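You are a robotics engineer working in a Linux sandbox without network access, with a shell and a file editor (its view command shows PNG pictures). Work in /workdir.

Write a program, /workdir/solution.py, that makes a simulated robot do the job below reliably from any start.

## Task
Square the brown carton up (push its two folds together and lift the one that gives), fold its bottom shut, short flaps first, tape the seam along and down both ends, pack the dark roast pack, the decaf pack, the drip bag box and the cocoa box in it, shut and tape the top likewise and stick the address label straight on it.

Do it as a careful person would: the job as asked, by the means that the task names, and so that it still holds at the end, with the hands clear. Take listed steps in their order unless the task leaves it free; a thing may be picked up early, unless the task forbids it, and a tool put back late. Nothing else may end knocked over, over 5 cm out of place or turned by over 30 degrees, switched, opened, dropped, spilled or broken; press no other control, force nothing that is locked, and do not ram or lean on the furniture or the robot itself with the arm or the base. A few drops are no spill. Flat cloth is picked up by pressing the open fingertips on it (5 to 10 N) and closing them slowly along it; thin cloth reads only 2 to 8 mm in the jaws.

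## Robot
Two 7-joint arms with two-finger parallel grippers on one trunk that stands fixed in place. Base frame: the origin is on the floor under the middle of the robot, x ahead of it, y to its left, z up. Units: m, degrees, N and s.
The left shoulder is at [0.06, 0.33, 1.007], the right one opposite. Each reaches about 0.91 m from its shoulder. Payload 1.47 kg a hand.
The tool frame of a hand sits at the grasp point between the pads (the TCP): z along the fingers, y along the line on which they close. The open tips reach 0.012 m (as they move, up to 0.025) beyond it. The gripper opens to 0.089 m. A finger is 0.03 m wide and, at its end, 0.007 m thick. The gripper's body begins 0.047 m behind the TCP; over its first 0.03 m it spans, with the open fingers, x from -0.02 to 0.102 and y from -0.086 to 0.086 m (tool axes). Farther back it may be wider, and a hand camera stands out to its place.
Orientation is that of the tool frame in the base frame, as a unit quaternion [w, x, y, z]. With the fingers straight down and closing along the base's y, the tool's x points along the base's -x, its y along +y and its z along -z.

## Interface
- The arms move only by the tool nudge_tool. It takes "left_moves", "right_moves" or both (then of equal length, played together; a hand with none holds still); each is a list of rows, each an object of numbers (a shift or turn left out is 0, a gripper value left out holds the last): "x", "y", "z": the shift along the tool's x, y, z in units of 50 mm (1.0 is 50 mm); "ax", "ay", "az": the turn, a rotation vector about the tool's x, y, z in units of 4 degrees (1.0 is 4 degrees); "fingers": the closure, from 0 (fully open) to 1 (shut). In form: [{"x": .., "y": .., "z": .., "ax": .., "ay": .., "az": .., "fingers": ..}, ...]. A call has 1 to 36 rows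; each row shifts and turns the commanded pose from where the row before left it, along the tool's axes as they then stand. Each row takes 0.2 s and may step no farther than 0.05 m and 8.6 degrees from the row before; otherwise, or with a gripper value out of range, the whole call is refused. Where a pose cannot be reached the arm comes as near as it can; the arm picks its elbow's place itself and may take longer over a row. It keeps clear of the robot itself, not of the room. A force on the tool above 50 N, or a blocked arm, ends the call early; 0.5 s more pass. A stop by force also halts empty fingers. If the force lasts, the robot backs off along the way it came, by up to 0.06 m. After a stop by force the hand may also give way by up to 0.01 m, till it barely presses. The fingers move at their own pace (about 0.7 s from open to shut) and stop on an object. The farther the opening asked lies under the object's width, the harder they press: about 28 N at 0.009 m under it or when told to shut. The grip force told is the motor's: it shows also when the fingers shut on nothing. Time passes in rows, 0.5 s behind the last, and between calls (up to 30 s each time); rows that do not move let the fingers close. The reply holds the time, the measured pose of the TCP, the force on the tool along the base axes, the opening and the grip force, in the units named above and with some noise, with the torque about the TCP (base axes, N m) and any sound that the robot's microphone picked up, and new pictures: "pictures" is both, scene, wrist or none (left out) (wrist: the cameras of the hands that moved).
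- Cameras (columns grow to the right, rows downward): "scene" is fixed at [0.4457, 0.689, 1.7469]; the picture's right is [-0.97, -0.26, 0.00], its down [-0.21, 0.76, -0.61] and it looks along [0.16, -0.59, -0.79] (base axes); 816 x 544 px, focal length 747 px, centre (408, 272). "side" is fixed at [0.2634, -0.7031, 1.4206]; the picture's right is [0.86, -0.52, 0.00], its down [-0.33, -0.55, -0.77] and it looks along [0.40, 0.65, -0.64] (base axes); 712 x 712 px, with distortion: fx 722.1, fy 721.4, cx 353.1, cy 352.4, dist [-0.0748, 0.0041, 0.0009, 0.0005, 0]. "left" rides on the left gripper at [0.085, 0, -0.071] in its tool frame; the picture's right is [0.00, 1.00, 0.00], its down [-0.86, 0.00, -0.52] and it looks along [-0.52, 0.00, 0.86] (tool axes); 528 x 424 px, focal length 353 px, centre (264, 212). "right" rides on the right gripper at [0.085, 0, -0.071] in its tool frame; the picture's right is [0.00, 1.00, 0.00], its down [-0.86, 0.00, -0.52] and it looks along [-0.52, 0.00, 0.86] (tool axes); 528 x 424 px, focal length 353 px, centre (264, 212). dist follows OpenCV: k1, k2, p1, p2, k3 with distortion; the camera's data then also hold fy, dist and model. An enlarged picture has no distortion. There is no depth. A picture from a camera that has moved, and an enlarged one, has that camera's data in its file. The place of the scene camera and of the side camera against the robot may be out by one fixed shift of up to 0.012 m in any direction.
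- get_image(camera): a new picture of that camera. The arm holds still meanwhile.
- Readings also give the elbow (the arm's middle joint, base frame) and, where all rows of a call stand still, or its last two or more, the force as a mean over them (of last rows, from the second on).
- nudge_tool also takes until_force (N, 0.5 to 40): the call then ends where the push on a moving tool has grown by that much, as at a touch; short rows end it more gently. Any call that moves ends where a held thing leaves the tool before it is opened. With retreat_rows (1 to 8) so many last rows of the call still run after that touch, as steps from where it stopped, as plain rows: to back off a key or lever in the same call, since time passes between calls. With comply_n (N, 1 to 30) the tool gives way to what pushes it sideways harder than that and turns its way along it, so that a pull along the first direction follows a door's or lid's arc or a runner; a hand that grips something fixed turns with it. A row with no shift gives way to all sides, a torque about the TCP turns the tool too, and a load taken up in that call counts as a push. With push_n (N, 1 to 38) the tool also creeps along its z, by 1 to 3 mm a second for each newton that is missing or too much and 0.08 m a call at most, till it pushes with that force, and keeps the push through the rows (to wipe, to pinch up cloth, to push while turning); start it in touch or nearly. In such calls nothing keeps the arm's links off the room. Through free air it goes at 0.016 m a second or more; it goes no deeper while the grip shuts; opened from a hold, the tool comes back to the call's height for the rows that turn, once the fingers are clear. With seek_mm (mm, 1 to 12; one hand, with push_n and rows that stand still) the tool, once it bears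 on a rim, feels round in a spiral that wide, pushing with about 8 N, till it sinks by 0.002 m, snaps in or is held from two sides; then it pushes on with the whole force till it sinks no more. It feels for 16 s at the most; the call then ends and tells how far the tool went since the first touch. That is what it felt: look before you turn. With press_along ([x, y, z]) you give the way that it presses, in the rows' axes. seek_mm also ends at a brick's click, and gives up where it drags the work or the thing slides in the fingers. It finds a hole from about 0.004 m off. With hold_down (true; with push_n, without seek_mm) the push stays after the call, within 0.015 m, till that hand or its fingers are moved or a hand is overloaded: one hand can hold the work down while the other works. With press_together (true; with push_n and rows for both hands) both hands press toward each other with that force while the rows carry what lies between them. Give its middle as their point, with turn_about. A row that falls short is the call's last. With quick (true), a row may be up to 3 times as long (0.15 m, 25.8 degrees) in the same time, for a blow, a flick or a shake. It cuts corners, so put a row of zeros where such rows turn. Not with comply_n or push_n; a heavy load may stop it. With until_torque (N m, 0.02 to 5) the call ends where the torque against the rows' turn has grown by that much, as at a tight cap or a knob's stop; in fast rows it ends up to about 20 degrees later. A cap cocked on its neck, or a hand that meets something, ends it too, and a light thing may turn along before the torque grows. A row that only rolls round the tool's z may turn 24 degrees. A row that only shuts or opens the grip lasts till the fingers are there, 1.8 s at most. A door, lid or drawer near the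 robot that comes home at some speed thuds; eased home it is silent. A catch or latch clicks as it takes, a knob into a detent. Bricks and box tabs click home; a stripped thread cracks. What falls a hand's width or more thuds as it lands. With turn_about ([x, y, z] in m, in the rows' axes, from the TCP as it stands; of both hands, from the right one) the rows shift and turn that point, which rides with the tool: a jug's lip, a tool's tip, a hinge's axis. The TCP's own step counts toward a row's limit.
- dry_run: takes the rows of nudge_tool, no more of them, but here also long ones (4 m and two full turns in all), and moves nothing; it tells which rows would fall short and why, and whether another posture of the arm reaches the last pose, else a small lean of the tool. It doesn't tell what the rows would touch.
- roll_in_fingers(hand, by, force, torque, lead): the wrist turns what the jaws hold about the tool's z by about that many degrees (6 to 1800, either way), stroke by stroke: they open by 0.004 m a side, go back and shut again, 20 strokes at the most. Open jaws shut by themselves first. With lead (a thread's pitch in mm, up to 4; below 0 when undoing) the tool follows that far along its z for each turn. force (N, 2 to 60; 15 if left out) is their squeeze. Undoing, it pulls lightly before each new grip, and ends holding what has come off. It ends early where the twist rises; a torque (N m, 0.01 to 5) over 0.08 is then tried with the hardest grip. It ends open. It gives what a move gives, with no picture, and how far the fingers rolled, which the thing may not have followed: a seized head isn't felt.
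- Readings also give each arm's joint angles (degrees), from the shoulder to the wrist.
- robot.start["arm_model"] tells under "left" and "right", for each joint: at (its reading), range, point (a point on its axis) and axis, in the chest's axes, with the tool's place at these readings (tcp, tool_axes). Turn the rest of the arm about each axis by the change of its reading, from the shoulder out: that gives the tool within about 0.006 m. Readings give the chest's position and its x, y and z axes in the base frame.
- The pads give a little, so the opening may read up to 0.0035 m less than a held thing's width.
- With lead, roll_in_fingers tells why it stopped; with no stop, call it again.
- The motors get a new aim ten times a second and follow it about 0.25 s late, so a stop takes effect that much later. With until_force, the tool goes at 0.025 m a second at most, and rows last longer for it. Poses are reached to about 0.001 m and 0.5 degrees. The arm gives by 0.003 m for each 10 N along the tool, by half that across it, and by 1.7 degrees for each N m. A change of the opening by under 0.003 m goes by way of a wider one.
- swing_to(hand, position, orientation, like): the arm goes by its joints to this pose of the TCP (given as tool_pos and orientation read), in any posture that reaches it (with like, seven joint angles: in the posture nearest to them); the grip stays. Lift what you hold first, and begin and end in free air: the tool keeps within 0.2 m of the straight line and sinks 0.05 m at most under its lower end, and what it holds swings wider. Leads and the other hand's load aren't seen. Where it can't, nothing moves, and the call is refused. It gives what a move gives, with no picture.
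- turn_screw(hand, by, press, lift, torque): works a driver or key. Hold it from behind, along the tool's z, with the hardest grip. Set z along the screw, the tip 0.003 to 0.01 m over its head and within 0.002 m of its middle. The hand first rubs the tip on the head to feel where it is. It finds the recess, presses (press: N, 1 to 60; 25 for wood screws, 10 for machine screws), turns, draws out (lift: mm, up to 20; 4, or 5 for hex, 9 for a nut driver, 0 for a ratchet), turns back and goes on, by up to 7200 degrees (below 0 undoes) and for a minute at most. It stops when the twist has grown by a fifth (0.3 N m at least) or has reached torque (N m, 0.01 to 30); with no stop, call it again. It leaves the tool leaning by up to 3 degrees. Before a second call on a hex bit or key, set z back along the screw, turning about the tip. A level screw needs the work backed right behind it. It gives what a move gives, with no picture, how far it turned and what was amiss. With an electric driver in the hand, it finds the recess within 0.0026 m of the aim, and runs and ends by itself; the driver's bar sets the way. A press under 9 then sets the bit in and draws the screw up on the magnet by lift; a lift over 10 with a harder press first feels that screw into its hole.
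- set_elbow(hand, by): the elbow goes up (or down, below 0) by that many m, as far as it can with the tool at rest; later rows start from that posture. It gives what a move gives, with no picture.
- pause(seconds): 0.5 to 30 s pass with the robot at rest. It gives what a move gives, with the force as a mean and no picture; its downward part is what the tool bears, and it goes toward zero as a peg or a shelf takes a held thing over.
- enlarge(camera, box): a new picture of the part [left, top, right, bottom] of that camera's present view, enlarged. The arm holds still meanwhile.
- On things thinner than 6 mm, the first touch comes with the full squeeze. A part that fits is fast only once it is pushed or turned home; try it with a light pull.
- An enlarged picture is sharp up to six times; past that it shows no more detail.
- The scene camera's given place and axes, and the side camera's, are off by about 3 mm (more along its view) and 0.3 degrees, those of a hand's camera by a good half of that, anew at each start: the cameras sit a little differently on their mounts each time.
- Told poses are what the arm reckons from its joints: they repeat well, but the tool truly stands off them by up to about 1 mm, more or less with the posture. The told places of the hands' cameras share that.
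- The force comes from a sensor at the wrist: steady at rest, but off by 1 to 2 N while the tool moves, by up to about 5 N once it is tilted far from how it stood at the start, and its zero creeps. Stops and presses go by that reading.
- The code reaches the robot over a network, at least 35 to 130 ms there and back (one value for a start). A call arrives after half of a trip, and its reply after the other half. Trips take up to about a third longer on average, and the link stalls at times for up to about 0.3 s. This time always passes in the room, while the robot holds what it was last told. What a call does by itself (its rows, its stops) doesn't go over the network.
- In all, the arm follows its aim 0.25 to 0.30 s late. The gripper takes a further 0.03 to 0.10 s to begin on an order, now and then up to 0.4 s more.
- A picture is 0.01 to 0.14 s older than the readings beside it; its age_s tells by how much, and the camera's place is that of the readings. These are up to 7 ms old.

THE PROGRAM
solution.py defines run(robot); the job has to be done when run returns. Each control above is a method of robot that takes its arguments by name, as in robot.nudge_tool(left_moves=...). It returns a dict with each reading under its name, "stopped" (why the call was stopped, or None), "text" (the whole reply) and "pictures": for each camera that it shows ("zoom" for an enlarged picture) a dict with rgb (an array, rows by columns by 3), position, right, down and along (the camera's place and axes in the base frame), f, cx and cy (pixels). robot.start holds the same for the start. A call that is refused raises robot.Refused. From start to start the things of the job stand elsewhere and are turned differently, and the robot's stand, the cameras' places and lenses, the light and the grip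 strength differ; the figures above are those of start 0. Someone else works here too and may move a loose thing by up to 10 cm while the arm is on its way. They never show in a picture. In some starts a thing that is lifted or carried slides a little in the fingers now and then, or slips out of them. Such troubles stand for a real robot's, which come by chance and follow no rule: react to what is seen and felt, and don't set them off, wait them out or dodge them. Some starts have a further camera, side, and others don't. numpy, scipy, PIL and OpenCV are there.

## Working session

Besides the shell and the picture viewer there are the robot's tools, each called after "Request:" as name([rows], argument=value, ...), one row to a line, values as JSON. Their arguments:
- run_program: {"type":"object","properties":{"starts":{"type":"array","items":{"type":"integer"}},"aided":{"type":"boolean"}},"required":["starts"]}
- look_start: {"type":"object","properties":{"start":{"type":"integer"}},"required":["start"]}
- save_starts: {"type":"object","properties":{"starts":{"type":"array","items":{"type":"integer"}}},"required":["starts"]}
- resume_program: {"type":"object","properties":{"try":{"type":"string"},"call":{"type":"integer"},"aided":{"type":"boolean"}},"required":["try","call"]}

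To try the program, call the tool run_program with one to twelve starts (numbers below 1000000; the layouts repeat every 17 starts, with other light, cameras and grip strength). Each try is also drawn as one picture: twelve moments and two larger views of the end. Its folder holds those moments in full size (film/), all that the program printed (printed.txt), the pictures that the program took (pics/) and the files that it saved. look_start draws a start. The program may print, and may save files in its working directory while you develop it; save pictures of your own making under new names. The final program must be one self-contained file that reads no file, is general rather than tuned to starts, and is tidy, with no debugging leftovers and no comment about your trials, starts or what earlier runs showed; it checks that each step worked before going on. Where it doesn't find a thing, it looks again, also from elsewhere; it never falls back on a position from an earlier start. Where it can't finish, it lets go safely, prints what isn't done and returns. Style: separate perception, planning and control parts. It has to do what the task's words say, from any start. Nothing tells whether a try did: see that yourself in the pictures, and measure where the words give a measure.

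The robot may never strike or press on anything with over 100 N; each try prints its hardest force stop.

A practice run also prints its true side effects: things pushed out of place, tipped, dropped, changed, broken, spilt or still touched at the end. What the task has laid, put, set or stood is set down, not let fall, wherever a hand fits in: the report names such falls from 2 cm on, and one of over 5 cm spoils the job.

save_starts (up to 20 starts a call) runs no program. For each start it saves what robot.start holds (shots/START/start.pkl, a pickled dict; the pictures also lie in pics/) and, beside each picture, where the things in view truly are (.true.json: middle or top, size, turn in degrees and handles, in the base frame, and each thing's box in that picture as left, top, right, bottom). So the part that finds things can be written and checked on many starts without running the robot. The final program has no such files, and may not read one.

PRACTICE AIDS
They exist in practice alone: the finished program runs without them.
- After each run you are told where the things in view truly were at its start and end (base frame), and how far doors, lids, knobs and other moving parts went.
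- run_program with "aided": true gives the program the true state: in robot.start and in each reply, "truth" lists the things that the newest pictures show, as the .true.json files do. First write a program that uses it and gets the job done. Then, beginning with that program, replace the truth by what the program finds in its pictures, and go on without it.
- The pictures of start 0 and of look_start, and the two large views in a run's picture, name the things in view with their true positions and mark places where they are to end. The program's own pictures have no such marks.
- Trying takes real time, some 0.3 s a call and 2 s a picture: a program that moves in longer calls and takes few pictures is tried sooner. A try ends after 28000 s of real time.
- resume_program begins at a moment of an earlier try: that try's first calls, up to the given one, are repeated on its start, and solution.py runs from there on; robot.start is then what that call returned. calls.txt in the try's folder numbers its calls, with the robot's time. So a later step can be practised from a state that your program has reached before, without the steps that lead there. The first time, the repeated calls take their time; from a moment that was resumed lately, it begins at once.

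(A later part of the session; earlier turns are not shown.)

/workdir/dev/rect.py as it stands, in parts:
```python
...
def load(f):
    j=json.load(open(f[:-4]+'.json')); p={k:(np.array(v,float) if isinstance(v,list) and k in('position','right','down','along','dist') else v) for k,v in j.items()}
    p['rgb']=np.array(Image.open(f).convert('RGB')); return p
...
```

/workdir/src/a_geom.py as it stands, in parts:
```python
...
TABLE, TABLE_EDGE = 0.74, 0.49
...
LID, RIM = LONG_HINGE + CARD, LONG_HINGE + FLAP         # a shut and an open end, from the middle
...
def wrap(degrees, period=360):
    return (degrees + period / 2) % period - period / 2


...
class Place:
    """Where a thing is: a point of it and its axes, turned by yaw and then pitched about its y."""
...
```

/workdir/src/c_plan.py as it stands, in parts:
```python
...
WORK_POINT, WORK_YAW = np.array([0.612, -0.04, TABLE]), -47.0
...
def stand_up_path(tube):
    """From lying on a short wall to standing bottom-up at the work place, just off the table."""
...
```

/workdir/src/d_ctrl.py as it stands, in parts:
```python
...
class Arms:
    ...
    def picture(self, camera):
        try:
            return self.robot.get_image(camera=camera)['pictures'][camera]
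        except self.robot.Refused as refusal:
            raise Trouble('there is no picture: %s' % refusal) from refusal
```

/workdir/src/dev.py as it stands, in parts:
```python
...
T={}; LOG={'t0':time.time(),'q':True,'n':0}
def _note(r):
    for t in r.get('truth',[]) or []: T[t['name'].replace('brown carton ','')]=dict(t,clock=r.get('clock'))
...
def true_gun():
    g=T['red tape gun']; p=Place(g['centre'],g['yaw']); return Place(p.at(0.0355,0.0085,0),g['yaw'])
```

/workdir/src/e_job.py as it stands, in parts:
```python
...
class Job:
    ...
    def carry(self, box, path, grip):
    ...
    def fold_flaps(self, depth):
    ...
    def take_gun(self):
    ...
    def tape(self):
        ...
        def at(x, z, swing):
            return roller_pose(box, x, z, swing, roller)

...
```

```bash
cd /workdir/src; cat d_ctrl.py e_job.py dev.py x1.py x2.py mk.sh
```

```text
# ----------------------------------------------------------------------------------------------
# Control
# ----------------------------------------------------------------------------------------------
class Slipped(Trouble):
    """A carried thing has left the fingers."""


class Arms:
    """Moves the hands along paths given in the base frame and keeps the newest readings."""

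    NATURAL_POSTURE = [0.0, 20.0, 0.0, 100.0, 0.0, 70.0, 0.0]

    def __init__(self, robot):
        self.robot, self.readings, self.sounds = robot, robot.start, ''
        self.aim = {hand: self.pose(hand) for hand in HANDS}
        self.carrying = dict.fromkeys(HANDS, False)

    def pose(self, hand):
        w, x, y, z = self.readings[hand + '_orientation']
        return np.array(self.readings[hand + '_tool_pos']), Rotation.from_quat([x, y, z, w]).as_matrix()

    def force(self, hand):
        return np.array(self.readings[hand + '_wrist_force'])

    def width(self, hand):
        return self.readings[hand + '_width']

    def rebase(self, *hands):
        """Count further moves from the measured pose; this takes out sag and drift in free air."""
        for hand in hands or HANDS:
            self.aim[hand] = self.pose(hand)

    def _call(self, control, **arguments):
        try:
            self.readings = getattr(self.robot, control)(**arguments)
        except self.robot.Refused as refusal:
            raise Trouble('the robot refused a move: %s' % refusal) from refusal
        self.sounds += ' %s' % self.readings.get('heard', '')
        return self.readings

    def _cut_up(self, paths, step, turn):
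        """The paths in equal numbers of poses that are each one row apart."""
        poses = {hand: [self.aim[hand]] for hand in paths}
        for goals in zip(*paths.values()):
            legs = {hand: (*poses[hand][-1], goal[0] - poses[hand][-1][0],
                           Rotation.from_matrix(poses[hand][-1][1].T @ goal[1]).as_rotvec())
                    for hand, goal in zip(paths, goals)}
            count = max(max(np.linalg.norm(shift) / step, math.degrees(np.linalg.norm(spin)) / turn)
                        for _, _, shift, spin in legs.values())
            for hand, (point, axes, shift, spin) in legs.items():
                poses[hand] += [(point + t * shift, axes @ Rotation.from_rotvec(t * spin).as_matrix())
                                for t in sweep(0, 1, 1 / max(count - 1e-3, 1))]
        return {hand: poses[hand][1:] for hand in paths}

    @staticmethod
    def _row(before, after):
        shift = before[1].T @ (after[0] - before[0]) / 0.05
        spin = np.degrees(Rotation.from_matrix(before[1].T @ after[1]).as_rotvec()) / 4
        return dict(zip(('x', 'y', 'z', 'ax', 'ay', 'az'), map(float, (*shift, *spin))))

    def move(self, paths, step=0.04, turn=8.0, widths=None, guard=None):
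        """Play paths ({hand: [pose, ...]}) together. With guard, stop and return False where the
        push grows by that force."""
        poses = self._cut_up(paths, step, turn)
        widths = widths or {}
        while any(poses.values()):
            call = {} if guard is None else {'until_force': guard}
            for hand, path in poses.items():
                rows = [self._row(*pair) for pair in zip([self.aim[hand]] + path, path[:36])]
                if hand in widths:
                    rows[0]['fingers'] = closure(widths[hand])
                call[hand + '_moves'] = rows
            stopped = self._call('nudge_tool', **call)['stopped'] or ''
            if any('out of reach' in key for key in self.readings):
                self.rebase(*poses)
                raise Trouble('a pose is out of reach')
            if not stopped:
                self.aim.update({hand: path[:36][-1] for hand, path in poses.items()})
                poses = {hand: path[36:] for hand, path in poses.items()}
                continue
            self.rebase(*poses)
            if 'left the tool' in stopped:
                if any(self.carrying[hand] for hand in poses):
                    raise Slipped('a thing has slipped out of the fingers')
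                done = int(stopped.split('row')[1].split()[0].strip(':,'))
                poses = self._cut_up({hand: path[min(done, len(path) - 1):] for hand, path in poses.items()},
                                     step, turn)
            elif guard is not None and 'limit' not in stopped and 'blocked' not in stopped:
                return False
            else:
                raise Trouble('the arm was ' + stopped.split(';')[0])
        return True

    def go(self, hand, *path, width=None, **options):
        return self.move({hand: path}, widths=None if width is None else {hand: width}, **options)

    def go_both(self, *path, **options):
        """Like go, for a path of {hand: pose}."""
        return self.move({hand: [poses[hand] for poses in path] for hand in path[0]}, **options)

    def shift(self, hand, shift, **options):
        return self.go(hand, shifted(self.aim[hand], shift), **options)

    def grip(self, hand, width):
        self._call('nudge_tool', **{hand + '_moves': [{'fingers': closure(width)}]})
        return self.width(hand)

    def wait(self, seconds):
        self._call('pause', seconds=seconds)

    def swing(self, hand, pose):
        """Go to a pose in free air, in the arm's natural posture."""
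        x, y, z, w = map(float, Rotation.from_matrix(pose[1]).as_quat())
        stopped = self._call('swing_to', hand=hand, position=[float(v) for v in pose[0]],
                             orientation=[w, x, y, z], like=self.NATURAL_POSTURE)['stopped']
        self.rebase(hand)
        if stopped:
            raise Trouble('the arm was ' + stopped.split(';')[0])

    def picture(self, camera):
        try:
            return self.robot.get_image(camera=camera)['pictures'][camera]
        except self.robot.Refused as refusal:
            raise Trouble('there is no picture: %s' % refusal) from refusal


# ----------------------------------------------------------------------------------------------
# The job
# ----------------------------------------------------------------------------------------------
class Job:
    def __init__(self, robot):
        self.arms = Arms(robot)
        self.box = self.gun = None

    def home(self, *hands, **options):
        self.arms.go_both({hand: ready_pose(hand) for hand in hands or HANDS}, **options)
        self.arms.rebase(*hands)

    # Carrying the carton between both hands

    def carry(self, box, path, grip):
        arms = self.arms
        arms.go_both(clamp_approach(box, grip), clamp_poses(box, 0.02, grip), widths={'left': 0, 'right': CLAMP_WIDTH})
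        arms.rebase()
        free, gap = arms.force('left') - arms.force('right'), 0.002
        while True:
            arms.go_both(clamp_poses(box, gap, grip), step=0.006)
            squeeze = (arms.force('left') - arms.force('right') - free) @ box.y / 2
            if squeeze > 9:
                break
            gap -= max(0.001, (10.5 - max(squeeze, 4)) / 1300)
            if gap < -0.03:
                raise Trouble('the hands have not met the carton')
        end = path[-1]
        down = Place(end.point - 0.0165 * Z, end.yaw, end.pitch)
        arms.go_both(*[clamp_poses(place, gap, grip) for place in [Place(box.point + 0.012 * Z, box.yaw, box.pitch)] + path],
                     step=0.015, turn=6)
        arms.go_both(clamp_poses(down, gap, grip), step=0.004)
        arms.go_both(clamp_poses(down, gap + 0.014, grip), step=0.004)
        arms.go_both(clamp_poses(down, 0.02, grip), clamp_approach(down, grip))
        self.home()
        self.box = Place(down.point + 0.0015 * Z, down.yaw)

    # Flaps

    def fold_short_flap(self, end, angle):
        arms, box = self.arms, self.box
        arms.go('right', short_flap_pose(box, end, 0, 0.035), width=0)
        arms.rebase('right')
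        arms.go('right', short_flap_pose(box, end, 0, 0.011))
        arms.go('right', short_flap_pose(box, end, 0), step=0.004)
        arms.go('right', *[short_flap_pose(box, end, a) for a in sweep(0, angle, 5)])
        arms.go('right', *[short_flap_pose(box, end, a, 0.003 + (angle - a) * 0.0002) for a in sweep(angle, 50, 10)],
                short_flap_pose(box, end, 45, 0.05))

    def fold_long_flap(self, hand):
        arms, box = self.arms, self.box
        along = -0.03 if hand == 'left' else 0.0
        arms.go(hand, long_flap_pose(box, hand, 0, 0.008, along), width=0)
        if not arms.go(hand, *[long_flap_pose(box, hand, a, -0.003, along) for a in (0, 8, 16, 24)], guard=14):
            raise Trouble('a long flap is jammed')
        arms.go(hand, *[long_flap_pose(box, hand, a, -0.003, along) for a in sweep(24, 90, 7)],
                long_flap_pose(box, hand, 90, -0.012, along), step=0.012)

    def fold_flaps(self, depth):
        arms, box = self.arms, self.box
        arms.go('right', (box.at(-0.05, -0.16, RIM + 0.06), short_flap_pose(box, -1, 0)[1]), width=0)
        for end in (-1, 1):
            self.fold_short_flap(end, depth)
        outside = shifted(long_flap_pose(box, 'right', 0, 0.09), 0.06 * Z)
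        arms.go('right', outside)
        arms.go('left', shifted(short_flaps_hold(box, 0.12), 0.12 * Y), short_flaps_hold(box, 0.12), width=FULL_WIDTH)
        arms.go('left', short_flaps_hold(box, 0.08), short_flaps_hold(box, 0.04), short_flaps_hold(box, -0.008), step=0.015)
        self.fold_long_flap('right')
        arms.go('left', short_flaps_hold(box, 0.04), short_flaps_hold(box, 0.125))
        arms.go('left', shifted(long_flap_pose(box, 'left', 0, 0.05, -0.03), 0.06 * Z), width=0)
        self.fold_long_flap('left')
        arms.wait(2)
        arms.go_both(*[{hand: long_flap_pose(box, hand, a, gap, -0.03 if hand == 'left' else 0.0) for hand in HANDS}
                       for a, gap in [(a, 0) for a in sweep(96, 36, 12)] + [(25, 0.07)]])
        self.home()

    # The tape gun

    def take_gun(self):
        arms, gun = self.arms, self.gun
        arms.go('right', shifted(gun_grasp(gun, 0.15), -0.05 * X), gun_grasp(gun, 0.06), width=0.055)
        arms.rebase('right')
        arms.go('right', gun_grasp(gun), step=0.02)
        if not 0.017 < arms.grip('right', 0) < 0.027:
            raise Trouble('the gun is not in the fingers')
        arms.carrying['right'] = True
        arms.go('right', gun_grasp(gun, 0.02), shifted(gun_grasp(gun, 0.2), -0.05 * gun.x), step=0.02)
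        upright = np.array([0.44, -0.27, 1.2]), frame(Y, -Z)
        arms.go('right', (np.array([0.5, -0.38, 1.08]), leaning(-90, 30)), upright)
        stop = np.array([0.43, -0.085, 1.07])
        arms.go('left', (stop + 0.15 * Y, frame(-Y, X)), (stop + TIP * Y, frame(-Y, X)), width=0)
        arms.rebase()
        arms.go('right', shifted(upright, 0.15 * Y), step=0.015)
        arms.go('right', shifted(upright, 0.10 * Y))

    def return_gun(self):
        arms, gun = self.arms, self.gun
        arms.go('right', (np.array([0.44, -0.2, 1.2]), frame(Y, -Z)), (np.array([0.5, -0.38, 1.08]), leaning(-90, 30)),
                shifted(gun_grasp(gun, 0.2), -0.05 * gun.x))
        arms.go('right', gun_grasp(gun, 0.14))
        arms.go('right', gun_grasp(gun, 0.02), gun_grasp(gun, -0.001), step=0.012)
        arms.carrying['right'] = False
        arms.grip('right', 0.055)
        arms.go('right', gun_grasp(gun, 0.06), shifted(gun_grasp(gun, 0.15), -0.05 * X))
        self.home('right')

    def tape(self):
        arms, box = self.arms, self.box
        roller = (GUN_ROLLER - GUN_GRIP) * (1, -1, -1)
        r, start_swing, end_swing = ROLLER_RADIUS, 64, -82

        def at(x, z, swing):
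            return roller_pose(box, x, z, swing, roller)

        def roll(normal, depth, places, free, wanted):
            for place in places:
                arms.go('right', place(depth), step=0.01)
                push = (arms.force('right') - free) @ normal
                depth += float(np.clip((wanted - push) / 1100, -0.003, 0.003))
                self.note('push %.1f depth %.1f' % (push, depth * 1000))
            return depth

        arms.go_both({'left': (np.array([0.45, 0.25, 1.12]), seam_hold(box, 0)[1]), 'right': at(0.05, LID + 0.12, 0)},
                     widths={'left': SEAM_HOLD_WIDTH})
        free_top = arms.force('right')
        arms.go('right', at(END + 0.045, LID + 0.08, 35), at(END + r + 0.02, LID - 0.055, start_swing))
        arms.go('left', seam_hold(box, 0.10), seam_hold(box, 0.07))
        arms.rebase()
        arms.go('left', seam_hold(box, -0.014), step=0.015)
        arms.go('right', at(END + r + 0.004, LID - 0.055, start_swing), step=0.01)
        free, depth, arms.sounds = arms.force('right'), 0.0, ''
        while True:
            arms.go('right', at(END + r - depth, LID - 0.055, start_swing), step=0.004)
            push = (arms.force('right') - free) @ box.x
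            self.note('push %.1f depth %.1f' % (push, depth * 1000))
            if 'rip' in arms.sounds and push > 5:
                break
            depth += max(0.001, (6 - max(push, 2)) / 1300)
            if depth > 0.03:
                raise Trouble('the tape does not stick')
        depth = roll(box.x, depth, [lambda d, z=z: at(END + r - d, LID - z, start_swing) for z in (0.033, 0.008)], free, 6)
        top = 0.007
        arms.go('right', *[at(END - 0.004 + (r + 0.004 - ramp(a, (0, depth), (90, top))) * cos(a),
                              LID - 0.004 + (r + 0.004 - ramp(a, (0, depth), (90, top))) * sin(a), start_swing * (1 - a / 90))
                           for a in sweep(0, 90, 8)], step=0.03)
        top = roll(Z, top, [lambda d, x=x: at(x, LID + r - d, 0) for x in (0.085,)], free_top, 8)
        arms.go('left', seam_hold(box, 0.0), seam_hold(box, 0.025), step=0.012)
        arms.go('left', flank_hold(box, 0.03), flank_hold(box, 0.004), width=0)
        arms.go('left', flank_hold(box, -0.015), step=0.006)
        top = roll(Z, top, [lambda d, x=x: at(x, LID + r - d, 0) for x in (0.02, -0.05, -END + 0.008)], free_top, 8)
        arms.go('right', *[at(-END + 0.004 - (r + 0.004 - ramp(a, (0, top), (90, depth))) * sin(a),
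                              LID - 0.004 + (r + 0.004 - ramp(a, (0, top), (90, depth))) * cos(a), end_swing * a / 90)
                           for a in sweep(0, 90, 8)], step=0.03)
        depth = roll(-box.x, depth, [lambda d, z=z: at(-END - r + d, LID - z, end_swing) for z in (0.012, 0.03, 0.05, 0.07)], free, 6)
        arms.sounds = ''
        for swing in (-50, -44, -40, -36, -32):
            arms.go('right', at(-END - r + depth * 0.6, LID - 0.07, swing), step=0.02)
            if 'snap' in arms.sounds:
                break
        arms.go('right', at(-END - r - 0.03, LID - 0.07, swing), at(-END - 0.06, LID + 0.05, -10))
        arms.go('left', flank_hold(box, 0.0), flank_hold(box, 0.03), step=0.012)
        self.home('left')

    def note(self, text):
        pass


# ---- development overlay
import time
np.set_printoptions(precision=4, suppress=True, linewidth=200)
def fm(v,n): return '['+' '.join('%.*f'%(n,x) for x in v)+']'
T={}; LOG={'t0':time.time(),'q':True,'n':0}
def _note(r):
    for t in r.get('truth',[]) or []: T[t['name'].replace('brown carton ','')]=dict(t,clock=r.get('clock'))
def cstate():
    if 'brown carton' not in T: return ''
    c=T['brown carton']
    return 'C%s y%.0f t%.0f '%(fm(np.array(c['centre'])*1000,0),c['yaw'],c['tilt'])+' '.join('%s=%.0f'%(''.join(w[0] for w in n.replace('back','k').split()[:2]),t['now']) for n,t in sorted(T.items()) if 'now' in t and n not in('left wall','back wall') and abs(t['now'])>2)
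_call0=Arms._call
def _call(s,control,**a):
    r=_call0(s,control,**a); _note(r); LOG['n']+=1
    hs=[h for h in HANDS if h+'_moves' in a or a.get('hand')==h]
    odd=' '.join('%s'%str(r[k])[:110] for k in r if 'reach' in k or k in('heard','stopped') and r[k])
    print('%d t%.1f/%.0f '%(LOG['n'],r['clock'],time.time()-LOG['t0'])+' | '.join('%s%s F%s w%.0f q%s'%(h[0],fm(s.pose(h)[0]*1000,0),fm(s.force(h),1),s.width(h)*1000,fm(r[h+'_joint angles'],0)) for h in hs),('!! '+odd) if odd else '')
    c=cstate()
    if c!=LOG.get('c'): print('      ',c); LOG['c']=c
    return r
Arms._call=_call
def _pic(s,camera):
    r=s.robot.get_image(camera=camera); _note(r); LOG['n']+=1; print(LOG['n'],'pic',camera,cstate()); return r['pictures'][camera]
Arms.picture=_pic
Job.note=lambda s,t: print('      #',t)
def true_gun():
    g=T['red tape gun']; p=Place(g['centre'],g['yaw']); return Place(p.at(0.0355,0.0085,0),g['yaw'])
def run(robot):
    _note(robot.start); j=Job(robot); a=j.arms
    try:
        a.go('left',shifted(a.aim['left'],0.1*Z+0.05*Y))
        for h in HANDS: a.swing(h,ready_pose(h))
        a.picture('scene')
        tube=Place([0.65,-0.0097,0.8535],0,-90)
        j.carry(tube,stand_up_path(tube),(0.025,-0.01)); a.picture('scene'); print(T['inside'])
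        j.fold_flaps(98); a.picture('scene'); print(T['inside'])
        j.gun=true_gun(); j.take_gun(); a.picture('right'); print(T['red tape gun'])
    except Trouble as e: print('TROUBLE',e); a.picture('scene')
def run(robot):
    _note(robot.start); j=Job(robot); a=j.arms
    try:
        box=Place([0.651,-0.0097,0.8535],0,-90); grip=(0.025,-0.01); path=stand_up_path(box)
        a.go_both(clamp_approach(box, grip), clamp_poses(box, 0.02, grip), widths={'left': 0, 'right': CLAMP_WIDTH}); a.rebase()
        gap=-0.009; a.go_both(clamp_poses(box,gap,grip),step=0.006)
        P=[Place(box.point + 0.012 * Z, box.yaw, box.pitch)]+path
        for i in range(0,len(P),4):
            a.go_both(*[clamp_poses(p,gap,grip) for p in P[i:i+4]],step=0.015,turn=6); p=P[i:i+4][-1]
            print('   want',p.at(0,0.097,0),p.pitch,p.yaw,'tq',a.pose('right')[1].T@a.readings['right_wrist_torque'],T['inside']['top'],T['inside']['yaw'])
        a.picture('scene'); print(T['inside'])
    except Trouble as e: print('TROUBLE',e); a.picture('scene')
#!/bin/bash
# usage: mk.sh [experiment.py]
cd /workdir/src
if [ -n "$1" ]; then cat a_geom.py $(ls b_perc.py 2>/dev/null) c_plan.py d_ctrl.py e_job.py dev.py $1 > ../solution.py
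else cat a_geom.py b_perc.py c_plan.py d_ctrl.py e_job.py > ../solution.py; fi
python3 -c "import ast;ast.parse(open('/workdir/solution.py').read())"
```

```bash
cd /workdir/src; sed -i "s/T\['inside'\]\['top'\],T\['inside'\]\['yaw'\]/T.get('inside')/; s/print(T\['inside'\])/print(T.get('inside'))/" x2.py; cat x2.py; ./mk.sh x2.py; cat ../dev/e11.py; cat ../dev/e12.py
```

```text
def run(robot):
    _note(robot.start); j=Job(robot); a=j.arms
    try:
        box=Place([0.651,-0.0097,0.8535],0,-90); grip=(0.025,-0.01); path=stand_up_path(box)
        a.go_both(clamp_approach(box, grip), clamp_poses(box, 0.02, grip), widths={'left': 0, 'right': CLAMP_WIDTH}); a.rebase()
        gap=-0.009; a.go_both(clamp_poses(box,gap,grip),step=0.006)
        P=[Place(box.point + 0.012 * Z, box.yaw, box.pitch)]+path
        for i in range(0,len(P),4):
            a.go_both(*[clamp_poses(p,gap,grip) for p in P[i:i+4]],step=0.015,turn=6); p=P[i:i+4][-1]
            print('   want',p.at(0,0.097,0),p.pitch,p.yaw,'tq',a.pose('right')[1].T@a.readings['right_wrist_torque'],T.get('inside'))
        a.picture('scene'); print(T.get('inside'))
    except Trouble as e: print('TROUBLE',e); a.picture('scene')
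def square(b):
    c=b.T['brown carton']; u=np.array([cs(c['yaw']),sn(c['yaw']),0]); v=np.cross(Z,u)
    c0=np.array(c['centre']); c0[2]=0.74; A=c0-0.11*u; B=c0+0.11*u; C=B+0.19*u
    def L(p,t=12): R=frame(-Z*cs(t)+u*sn(t),y=u); return p-R@np.array([0,0.006,0.0245]),R
    def Rr(p,t=12): R=frame(-Z*cs(t)-u*sn(t),y=u); return p-R@np.array([0,-0.006,0.0245]),R
    def both(pl,pr,**kw): b.path(left=[L(pl)],right=[Rr(pr)],**kw)
    b.swing('right',[0.45,-0.3,1.05],Rr(C)[1]); b.swing('left',[0.45,0.3,1.05],L(A)[1])
    both(A-0.02*u+0.15*Z,C+0.02*u+0.15*Z,f=dict(left=1,right=1),say=False)
    both(A-0.01*u+0.02*Z,C+0.01*u+0.02*Z,say=False)
    zl=0.0032; zr=0.010
    both(A-0.01*u+zl*Z,C+0.01*u+zr*Z,step=0.005,say=False)
    both(A+0.022*u+zl*Z,C-0.022*u+zr*Z,step=0.002,say=False)
    def at(a):
        N=np.interp(a,[0,6,20,80,95],[24,24,8,8,4]); T=np.interp(a,[0,20],[0,1.5]); H=N*cs(a)+T*sn(a); V=max(0,N*sn(a)-T*cs(a))*min(1,a/20); s=-u*np.interp(a,[30,90],[0,0.10])
        return L(s+B+(-0.22*cs(a)+H/1100)*u+(zl+0.22*sn(a)-V/3300)*Z,np.interp(a,[20,90],[12,45])), Rr(s+C-max(0,H)/1100*u+(zr+np.interp(a,[20,80],[0,0.002]))*Z,np.interp(a,[20,80],[12,42]))
    def arc(a0,a1):
        P=[at(a) for a in np.linspace(a0,a1,1+math.ceil(abs(a1-a0)/(1 if a1<=10 else 2.5)))[1:]]
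        b.path(left=[p[0] for p in P],right=[p[1] for p in P]); b.carton()
    arc(0,10); arc(10,96)
    B=B-0.10*u
    b.path(right=[(b.cmd['right'][0]+d,b.cmd['right'][1]) for d in (0.03*u+0.01*Z,0.1*u+0.1*Z,0.2*u+0.2*Z)],step=0.02,pictures='scene'); b.carton()
    def M(a,r,off=0,t=45):
        R=frame(-Z*cs(t)+u*sn(t),y=u); n=-sn(a)*u-cs(a)*Z
        return B-r*cs(a)*u+(zl+r*sn(a))*Z+off*n-R@np.array([0,0.006,0.0245]),R
    b.path(left=[M(a,r) for a,r in ((98,.221),(101,.222),(104,.222),(107,.222),(110,.222))]); b.carton()
    b.path(left=[M(a,r,o) for a,r,o in ((113,.222,.002),(115,.219,.004),(117,.214,.004),(119,.208,.004),(121,.203,.004),(124,.2,.004))]); b.carton()
    b.path(left=[M(a,.2,.004) for a in (127,130,133)]); b.carton()
    b.path(left=[M(a,.2,.004) for a in (134,135)]); b.carton()
    b.path(left=[M(a,.2,.004) for a in np.linspace(135,100,12)[1:]]); b.carton()
    b.path(left=[M(a,.2,.004) for a in np.linspace(100,80,8)[1:]]); b.carton()
    b.path(left=[M(a,.2,.004) for a in np.linspace(80,55,8)[1:]]); b.see(); b.carton()
    print({k:v['centre'] for k,v in b.T.items() if 'wall' in k})
def run(robot):
    b=Rob(robot); square(b)
def run(robot):
    b=Rob(robot); c=np.array([0.65,-0.0097,0.8535]); b.showq=True
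    def hands(c,Rc,gap,o=np.array([-0.02,0,0.05])):
        return {h:(c+Rc@(o+s*(0.0985+gap)*Y),Rc@frame(-s*Y,x=Z)) for h,s in (('left',1),('right',-1))}
    def go(L,**kw): b.path(left=[l['left'] for l in L],right=[l['right'] for l in L],**kw)
    I=np.eye(3)
    go([hands(c+0.08*Z,I,0.10),hands(c,I,0.04)],f=dict(left=0.5,right=0.5))
    g=0.024
    while g>0.005:
        go([hands(c,I,g)],step=0.004); 
        if b.F('left')[1]-b.F('right')[1]>18: break
        g-=0.002
    print('gap',g); b.see(); b.carton()
    c1=np.array([0.615,-0.0097,0.74+0.151])
    L=[]
    for t in np.linspace(0,90,19):
        p=c+(c1-c)*min(1,t/60); p[2]=0.74+0.151*sn(t)+0.1135*cs(t)+0.015; L.append(hands(p,rot(Y,t),g))
    go(L,step=0.01,turn=4); b.see(); b.carton(); b.showq=False
    for dz in (8,5,3,2,1,0,-1,-2):
        go([hands(c1+dz/1000*Z,rot(Y,90),g)],step=0.003)
    go([hands(c1,rot(Y,90),g+0.006),hands(c1,rot(Y,90),g+0.03)],step=0.003); go([hands(c1+0.05*Z,rot(Y,90),0.1)],pictures='both'); b.carton()
    print({k:v['centre'] for k,v in b.T.items() if 'wall' in k})
```

Request:
resume_program(try="036_start7", call=21, aided=true)

```text
start 7: the program ran to its end; ended at 85 s after 11 calls; force stops 0; side effects: parcel is still touched; parcel back is still touched; picture: runs/038_start7/film.png
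truly, at the start (base frame, m): brown carton middle [0.655, 0.1, 0.742], turned -90.0 degrees; dark roast pack middle [0.588, 0.28, 0.762], turned -95.0 degrees; brown carton inside top [0.605, 0.099, 0.838], turned -90.0 degrees; decaf pack middle [0.587, -0.27, 0.762], turned -26.0 degrees; drip bag box middle [0.876, 0.254, 0.76], turned -134.0 degrees; cocoa box middle [0.754, -0.317, 0.761], turned -1.0 degrees; address label middle [0.636, 0.43, 0.815], turned -94.0 degrees; brown carton back bottom flap middle [0.551, -0.091, 0.752], turned to 0.0 degrees (shut 90.0, open 0.0); brown carton right bottom flap middle [0.555, -0.106, 0.745], turned to -0.0 degrees (shut 90.0, open 0.0); brown carton back wall middle [0.655, -0.09, 0.752], turned to 178.0 degrees (shut 90.0, open 0.0); brown carton right wall middle [0.655, -0.106, 0.745], turned to 2.0 degrees (shut 90.0, open 0.0); brown carton front bottom flap middle [0.551, 0.099, 0.742], turned to 0.0 degrees (shut 90.0, open 0.0); brown carton left bottom flap middle [0.555, 0.114, 0.749], turned to 0.0 degrees (shut 90.0, open 0.0); brown carton left wall middle [0.654, 0.115, 0.749], turned to 2.0 degrees (shut 90.0, open 0.0); brown carton back top flap middle [0.759, -0.09, 0.752], turned to 0.0 degrees (shut 90.0, open 0.0); brown carton right top flap middle [0.755, -0.105, 0.745], turned to -0.0 degrees (shut 90.0, open 0.0)
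truly, at the end (base frame, m): brown carton middle [0.69, 0.02, 0.895], turned 135.0 degrees; dark roast pack middle [0.588, 0.28, 0.762], turned -95.0 degrees; brown carton inside top [0.621, -0.046, 0.947], turned 135.0 degrees; decaf pack middle [0.587, -0.27, 0.762], turned -26.0 degrees; drip bag box middle [0.876, 0.254, 0.76], turned -134.0 degrees; cocoa box middle [0.754, -0.317, 0.761], turned -1.0 degrees; address label middle [0.636, 0.43, 0.815], turned -94.0 degrees; brown carton back wall middle [0.543, -0.106, 0.898], turned to 93.9 degrees (shut 90.0, open 0.0); brown carton front bottom flap middle [0.689, 0.024, 0.999], turned to 0.0 degrees (shut 90.0, open 0.0); brown carton back top flap middle [0.544, -0.109, 0.795], turned to -0.0 degrees (shut 90.0, open 0.0); brown carton back bottom flap middle [0.542, -0.102, 1.002], turned to -0.0 degrees (shut 90.0, open 0.0); brown carton front top flap middle [0.691, 0.017, 0.792], turned to 0.3 degrees (shut 90.0, open 0.0); brown carton left wall middle [0.695, -0.123, 0.9], turned to 86.1 degrees (shut 90.0, open 0.0); brown carton right wall middle [0.538, 0.037, 0.893], turned to 86.1 degrees (shut 90.0, open 0.0); brown carton left top flap middle [0.696, -0.126, 0.801], turned to 0.0 degrees (shut 90.0, open 0.0); brown carton left bottom flap middle [0.694, -0.119, 1.0], turned to 0.0 degrees (shut 90.0, open 0.0)
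truly, parts that move: brown carton back bottom flap turns from 90 (shut) to 0 (open) degrees: 0 at the start, 0 to 0 on the way, -0 at the end; brown carton right bottom flap turns from 90 (shut) to 0 (open) degrees: -0 at the start, -0 to -0 on the way, -0 at the end; brown carton back wall turns from 90 (shut) to 0 (open) degrees: 178 at the start, 84.3 to 178 on the way, 93.9 at the end; brown carton right wall turns from 90 (shut) to 0 (open) degrees: 2 at the start, 2 to 95.7 on the way, 86.1 at the end; brown carton front bottom flap turns from 90 (shut) to 0 (open) degrees: 0 at the start, 0 to 0 on the way, 0 at the end; brown carton left bottom flap turns from 90 (shut) to 0 (open) degrees: 0 at the start, 0 to 0 on the way, 0 at the end; brown carton left wall turns from 90 (shut) to 0 (open) degrees: 2 at the start, 2 to 95.7 on the way, 86.1 at the end; brown carton back top flap turns from 90 (shut) to 0 (open) degrees: 0 at the start, 0 to 0 on the way, -0 at the end
0000000001 0.0 tq [-0.1497 -0.0774 -0.0927] {'name': 'brown carton inside', 'top': [0.591, -0.008, 0.95], 'size': [0.208, 0.178], 'yaw': -180.0, 'clock': 76.0}
5 t77.4/18 l[639 111 959] F[-1.3 9.4 -0.5] w0 q[10 28 -8 95 66 72 -28] | r[655 -119 948] F[1.8 -9.9 -0.7] w89 q[3 43 -9 91 92 96 11] 
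       C[618 87 925] y-180 t89 rw=96
   want [0.6272 0.0873 0.9438] -35.00000000000001 0.0 tq [-0.1493  0.1623 -0.1032] {'name': 'brown carton inside', 'top': [0.587, -0.008, 0.968], 'size': [0.208, 0.178], 'yaw': -180.0, 'clock': 77.4}
6 t78.8/20 l[633 111 938] F[0.4 8.3 3.5] w0 q[10 28 -8 98 67 71 -31] | r[647 -119 926] F[1.2 -9.4 0.1] w90 q[3 45 -8 92 92 96 28] 
       C[606 87 918] y-180 t89 rw=95
   want [0.6185 0.0873 0.9302] -15.0 0.0 tq [-0.1338 -0.0043  0.0384] {'name': 'brown carton inside', 'top': [0.59, -0.009, 0.966], 'size': [0.208, 0.178], 'yaw': -180.0, 'clock': 78.8}
7 t80.6/23 l[662 105 905] F[0.6 8.2 0.6] w0 q[11 36 -9 90 68 71 -31] | r[630 -123 895] F[0.0 -9.0 -1.1] w90 q[4 44 -10 100 94 94 37] 
       C[633 83 896] y177 t89 rw=86
   want [0.6186 0.083  0.906 ] 0.0 -3.9166666666666665 tq [-0.241   0.1378  0.0976] {'name': 'brown carton inside', 'top': [0.625, -0.012, 0.948], 'size': [0.208, 0.178], 'yaw': 177.0, 'clock': 80.6}
8 t82.0/25 l[686 77 905] F[2.7 7.9 -0.2] w0 q[12 42 -8 81 68 72 -27] | r[601 -140 894] F[-2.2 -8.1 0.2] w90 q[4 32 -9 121 106 86 28] 
       C[657 59 896] y162 t89 rw=86
   want [0.6445 0.0615 0.906 ] 0.0 -19.583333333333332 tq [-0.2306  0.1431 -0.0427] {'name': 'brown carton inside', 'top': [0.625, -0.031, 0.947], 'size': [0.208, 0.178], 'yaw': 162.0, 'clock': 82.0}
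9 t83.4/27 l[706 49 905] F[5.3 7.1 -0.4] w0 q[12 50 -6 68 65 75 -23] | r[572 -142 893] F[-4.6 -7.6 -0.1] w90 q[6 22 -6 138 124 80 18] 
       C[678 35 896] y146 t89 rw=86
   want [0.668  0.0392 0.906 ] 0.0 -35.25 tq [-0.2297  0.0671 -0.0619] {'name': 'brown carton inside', 'top': [0.623, -0.044, 0.947], 'size': [0.208, 0.178], 'yaw': 146.0, 'clock': 83.4}
10 t84.6/29 l[718 30 904] F[6.7 5.7 -0.3] w0 q[12 57 -6 56 63 78 -20] | r[550 -131 893] F[-5.9 -6.4 -0.3] w90 q[10 16 -2 147 143 76 10] 
       C[690 20 896] y135 t89 rw=86
   want [0.6829 0.0262 0.906 ] 0.0 -47.0 tq [-0.2495  0.0341 -0.0528] {'name': 'brown carton inside', 'top': [0.621, -0.046, 0.947], 'size': [0.208, 0.178], 'yaw': 135.0, 'clock': 84.6}
11 pic scene C[690 20 895] y135 t89 rw=86
{'name': 'brown carton inside', 'top': [0.621, -0.046, 0.947], 'size': [0.208, 0.178], 'yaw': 135.0, 'clock': None}
```

```bash
cd /workdir/src; cat >> dev.py <<'EOF'
def true_box(a,z=None,bottom_up=True):
    a.picture('scene'); c=T['brown carton']; yaw=c['yaw']-180 if bottom_up else c['yaw']
    yaw=WORK_YAW+wrap(yaw-WORK_YAW,180)
    p=Place(c['centre'],yaw); k=T.get('back wall')
    if k and k['clock']==c['clock']: m=(np.array(c['centre'])+np.array(k['centre']))/2
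    else: m=min((p.at(0,s*0.0968,0) for s in(-1,1)),key=lambda q:np.linalg.norm((q-WORK_POINT)[:2]))
    print('      true box',m,yaw,[(n,t['centre'],t.get('now')) for n,t in T.items() if 'wall' in n and t['clock']==c['clock']])
    if z: m[2]=z
    return Place(m,yaw)
EOF
cat > x3.py <<'EOF'
def run(robot):
    _note(robot.start); j=Job(robot); a=j.arms
    try:
        a.picture('scene')
        tube=Place([0.651,-0.0097,0.8535],0,-90)
        j.carry(tube,stand_up_path(tube),(0.025,-0.01)); j.box=true_box(a,TABLE+RIM)
        j.fold_flaps(98); j.box=true_box(a,TABLE+RIM)
        j.gun=true_gun(); j.take_gun(); a.picture('right'); print(T['red tape gun'])
        j.tape(); a.picture('scene'); a.picture('left')
    except Trouble as e: print('TROUBLE',e); a.picture('scene')
EOF
./mk.sh x3.py; python3 - <<'EOF'
import json
t=json.load(open('/workdir/shots/7/pics/000_scene.true.json'))
print([ (x['name']) for x in (t if isinstance(t,list) else t['things'])])
EOF
```

```text
['brown carton', 'dark roast pack', 'brown carton inside', 'decaf pack', 'drip bag box', 'cocoa box', 'address label', 'brown carton back bottom flap', 'brown carton right bottom flap', 'brown carton back wall', 'brown carton right wall', 'brown carton front bottom flap', 'brown carton left bottom flap', 'brown carton left wall', 'brown carton back top flap', 'brown carton right top flap']
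```

```bash
cd /workdir/src; grep -n "gun" ../runs/036_start7/printed.txt | head -3; sed -i "s/j.gun=true_gun(); j.take_gun()/a.picture('right'); j.gun=true_gun(); j.take_gun()/" x3.py; ./mk.sh x3.py
```

```text
74:{'name': 'red tape gun', 'centre': [0.458, -0.163, 1.154], 'size': [0.307, 0.125, 0.058], 'yaw': 96.0, 'tilt': 91, 'foot_top_z': [1.0, 1.308], 'handles': [[0.441, -0.165, 1.248]], 'clock': None}
```

Request:
resume_program(try="036_start7", call=21, aided=true)

```text
start 7: the program ran to its end; ended at 202 s after 81 calls; force stops 0; side effects: parcel back bottom is still touched; parcel front bottom is still touched; parcel gun is still touched; picture: runs/039_start7/film.png
truly, at the start (base frame, m): brown carton middle [0.655, 0.1, 0.742], turned -90.0 degrees; dark roast pack middle [0.588, 0.28, 0.762], turned -95.0 degrees; brown carton inside top [0.605, 0.099, 0.838], turned -90.0 degrees; decaf pack middle [0.587, -0.27, 0.762], turned -26.0 degrees; drip bag box middle [0.876, 0.254, 0.76], turned -134.0 degrees; cocoa box middle [0.754, -0.317, 0.761], turned -1.0 degrees; address label middle [0.636, 0.43, 0.815], turned -94.0 degrees; brown carton back bottom flap middle [0.551, -0.091, 0.752], turned to 0.0 degrees (shut 90.0, open 0.0); brown carton right bottom flap middle [0.555, -0.106, 0.745], turned to -0.0 degrees (shut 90.0, open 0.0); brown carton back wall middle [0.655, -0.09, 0.752], turned to 178.0 degrees (shut 90.0, open 0.0); brown carton right wall middle [0.655, -0.106, 0.745], turned to 2.0 degrees (shut 90.0, open 0.0); brown carton front bottom flap middle [0.551, 0.099, 0.742], turned to 0.0 degrees (shut 90.0, open 0.0); brown carton left bottom flap middle [0.555, 0.114, 0.749], turned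 to 0.0 degrees (shut 90.0, open 0.0); brown carton left wall middle [0.654, 0.115, 0.749], turned to 2.0 degrees (shut 90.0, open 0.0); brown carton back top flap middle [0.759, -0.09, 0.752], turned to 0.0 degrees (shut 90.0, open 0.0); brown carton right top flap middle [0.755, -0.105, 0.745], turned to -0.0 degrees (shut 90.0, open 0.0)
truly, at the end (base frame, m): brown carton middle [0.672, 0.046, 0.891], turned 134.0 degrees; dark roast pack middle [0.588, 0.28, 0.762], turned -95.0 degrees; brown carton inside top [0.603, -0.021, 0.941], turned 134.0 degrees; decaf pack middle [0.587, -0.27, 0.762], turned -26.0 degrees; drip bag box middle [0.876, 0.254, 0.76], turned -134.0 degrees; cocoa box middle [0.754, -0.317, 0.761], turned -1.0 degrees; address label middle [0.636, 0.43, 0.815], turned -94.0 degrees; brown carton right bottom flap middle [0.555, 0.026, 0.943], turned to 89.8 degrees (shut 90.0, open 0.0); brown carton back bottom flap middle [0.564, -0.051, 0.947], turned to 90.0 degrees (shut 90.0, open 0.0); brown carton front bottom flap middle [0.637, 0.013, 0.947], turned to 90.0 degrees (shut 90.0, open 0.0); red tape gun middle [0.791, -0.217, 0.909], turned 132.0 degrees; brown carton left bottom flap middle [0.646, -0.064, 0.943], turned to 89.8 degrees (shut 90.0, open 0.0); brown carton right wall middle [0.523, 0.061, 0.891], turned to 88.4 degrees (shut 90.0, open 0.0); brown carton back wall middle [0.53, -0.085, 0.891], turned to 91.7 degrees (shut 90.0, open 0.0); brown carton left wall middle [0.679, -0.099, 0.891], turned to 88.4 degrees (shut 90.0, open 0.0); brown carton right top flap middle [0.523, 0.061, 0.791], turned to 0.2 degrees (shut 90.0, open 0.0)
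truly, parts that move: brown carton back bottom flap turns from 90 (shut) to 0 (open) degrees: 0 at the start, -1.3 to 90.3 on the way, 90 at the end; brown carton right bottom flap turns from 90 (shut) to 0 (open) degrees: -0 at the start, -0 to 97.5 on the way, 89.8 at the end; brown carton back wall turns from 90 (shut) to 0 (open) degrees: 178 at the start, 90.3 to 178 on the way, 91.7 at the end; brown carton right wall turns from 90 (shut) to 0 (open) degrees: 2 at the start, 2 to 89.7 on the way, 88.4 at the end; brown carton front bottom flap turns from 90 (shut) to 0 (open) degrees: 0 at the start, 0 to 90.2 on the way, 90 at the end; brown carton left bottom flap turns from 90 (shut) to 0 (open) degrees: 0 at the start, -0.1 to 97.6 on the way, 89.8 at the end; brown carton left wall turns from 90 (shut) to 0 (open) degrees: 2 at the start, 2 to 89.7 on the way, 88.4 at the end; brown carton back top flap turns from 90 (shut) to 0 (open) degrees: 0 at the start, -0.5 to 3.4 on the way, 1.8 at the end
64 t189.4/181 r[824 -265 949] F[8.2 -7.9 -3.9] w22 q[-30 51 34 84 102 45 98] 
       C[687 31 891] y134 t90 kb=90 fb=90 lb=90 rb=90 rw=88
      # push 7.4 depth 11.4
65 t190.2/182 r[824 -265 949] F[8.9 -8.0 -3.6] w22 q[-30 51 34 84 103 45 98] 
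      # push 8.0 depth 12.4
66 t191.0/184 r[824 -265 949] F[8.4 -8.0 -3.7] w22 q[-30 51 35 84 103 45 98] 
       C[686 32 891] y134 t90 kb=90 fb=90 lb=90 rb=90 rw=88
      # push 7.6 depth 13.4
67 t191.8/186 r[822 -262 948] F[7.1 -6.6 -4.2] w22 q[-30 51 35 85 103 45 98] 
       C[684 35 891] y134 t90 kb=90 fb=90 lb=90 rb=90 rw=88
      # push 5.7 depth 14.4
68 t192.6/187 r[821 -262 949] F[7.6 -6.9 -4.3] w22 q[-30 51 35 85 103 45 97] 
      # push 6.3 depth 15.4
69 t193.6/189 r[820 -260 948] F[6.8 -5.9 -4.3] w22 q[-31 51 35 86 103 45 97] 
       C[681 37 891] y134 t90 kb=90 fb=90 lb=90 rb=90 rw=88
      # push 5.0 depth 16.4
70 t194.4/191 r[820 -260 948] F[7.0 -6.5 -4.1] w22 q[-31 51 35 86 103 45 97] 
      # push 5.6 depth 17.4
71 t195.2/193 r[819 -260 948] F[7.7 -6.9 -4.0] w22 q[-31 51 35 86 103 45 97] 
      # push 6.4 depth 18.4
72 t196.0/195 r[819 -259 948] F[7.5 -6.9 -4.0] w22 q[-31 50 35 86 103 45 97] 
      # push 6.2 depth 19.4
73 t196.8/196 r[817 -256 948] F[6.3 -5.6 -4.2] w22 q[-31 50 35 86 104 45 97] 
       C[678 40 891] y134 t90 kb=90 fb=90 lb=90 rb=90 rw=88
      # push 4.5 depth 20.4
74 t197.6/198 r[817 -257 948] F[7.0 -6.2 -4.1] w22 q[-31 50 35 86 104 45 96] 
      # push 5.4 depth 21.6
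75 t198.4/200 r[816 -256 948] F[6.4 -5.8 -4.0] w22 q[-31 50 35 87 104 45 96] 
       C[677 41 891] y134 t90 kb=90 fb=90 lb=90 rb=90 rw=88
      # push 4.7 depth 22.6
76 t199.2/202 r[816 -255 948] F[6.7 -6.3 -4.1] w22 q[-31 50 35 87 104 45 96] 
      # push 5.2 depth 23.7
77 t200.0/204 r[814 -254 948] F[6.2 -5.6 -4.4] w22 q[-31 50 35 87 104 45 96] 
       C[676 43 891] y134 t90 kb=90 fb=90 lb=90 rb=90 rw=88
      # push 4.4 depth 24.7
78 t200.8/205 r[813 -251 948] F[5.8 -5.0 -4.6] w22 q[-31 50 36 88 104 45 96] 
       C[673 45 891] y134 t90 kb=90 fb=90 lb=90 rb=90 rw=88
      # push 3.7 depth 25.9
79 t201.6/207 r[812 -251 948] F[6.1 -5.6 -4.1] w22 q[-31 50 36 88 105 45 96] 
       C[673 46 891] y134 t90 kb=90 fb=90 lb=90 rb=90 rw=88
      # push 4.3 depth 27.7
80 t202.4/209 r[811 -250 948] F[5.8 -5.3 -4.5] w22 q[-31 50 36 88 105 45 96] 
       C[672 46 891] y134 t90 kb=90 fb=90 lb=90 rb=90 rw=88
      # push 3.9 depth 29.0
TROUBLE the tape does not stick
81 pic scene C[672 46 891] y134 t90 kb=90 fb=90 lb=90 rb=90 rw=88
```

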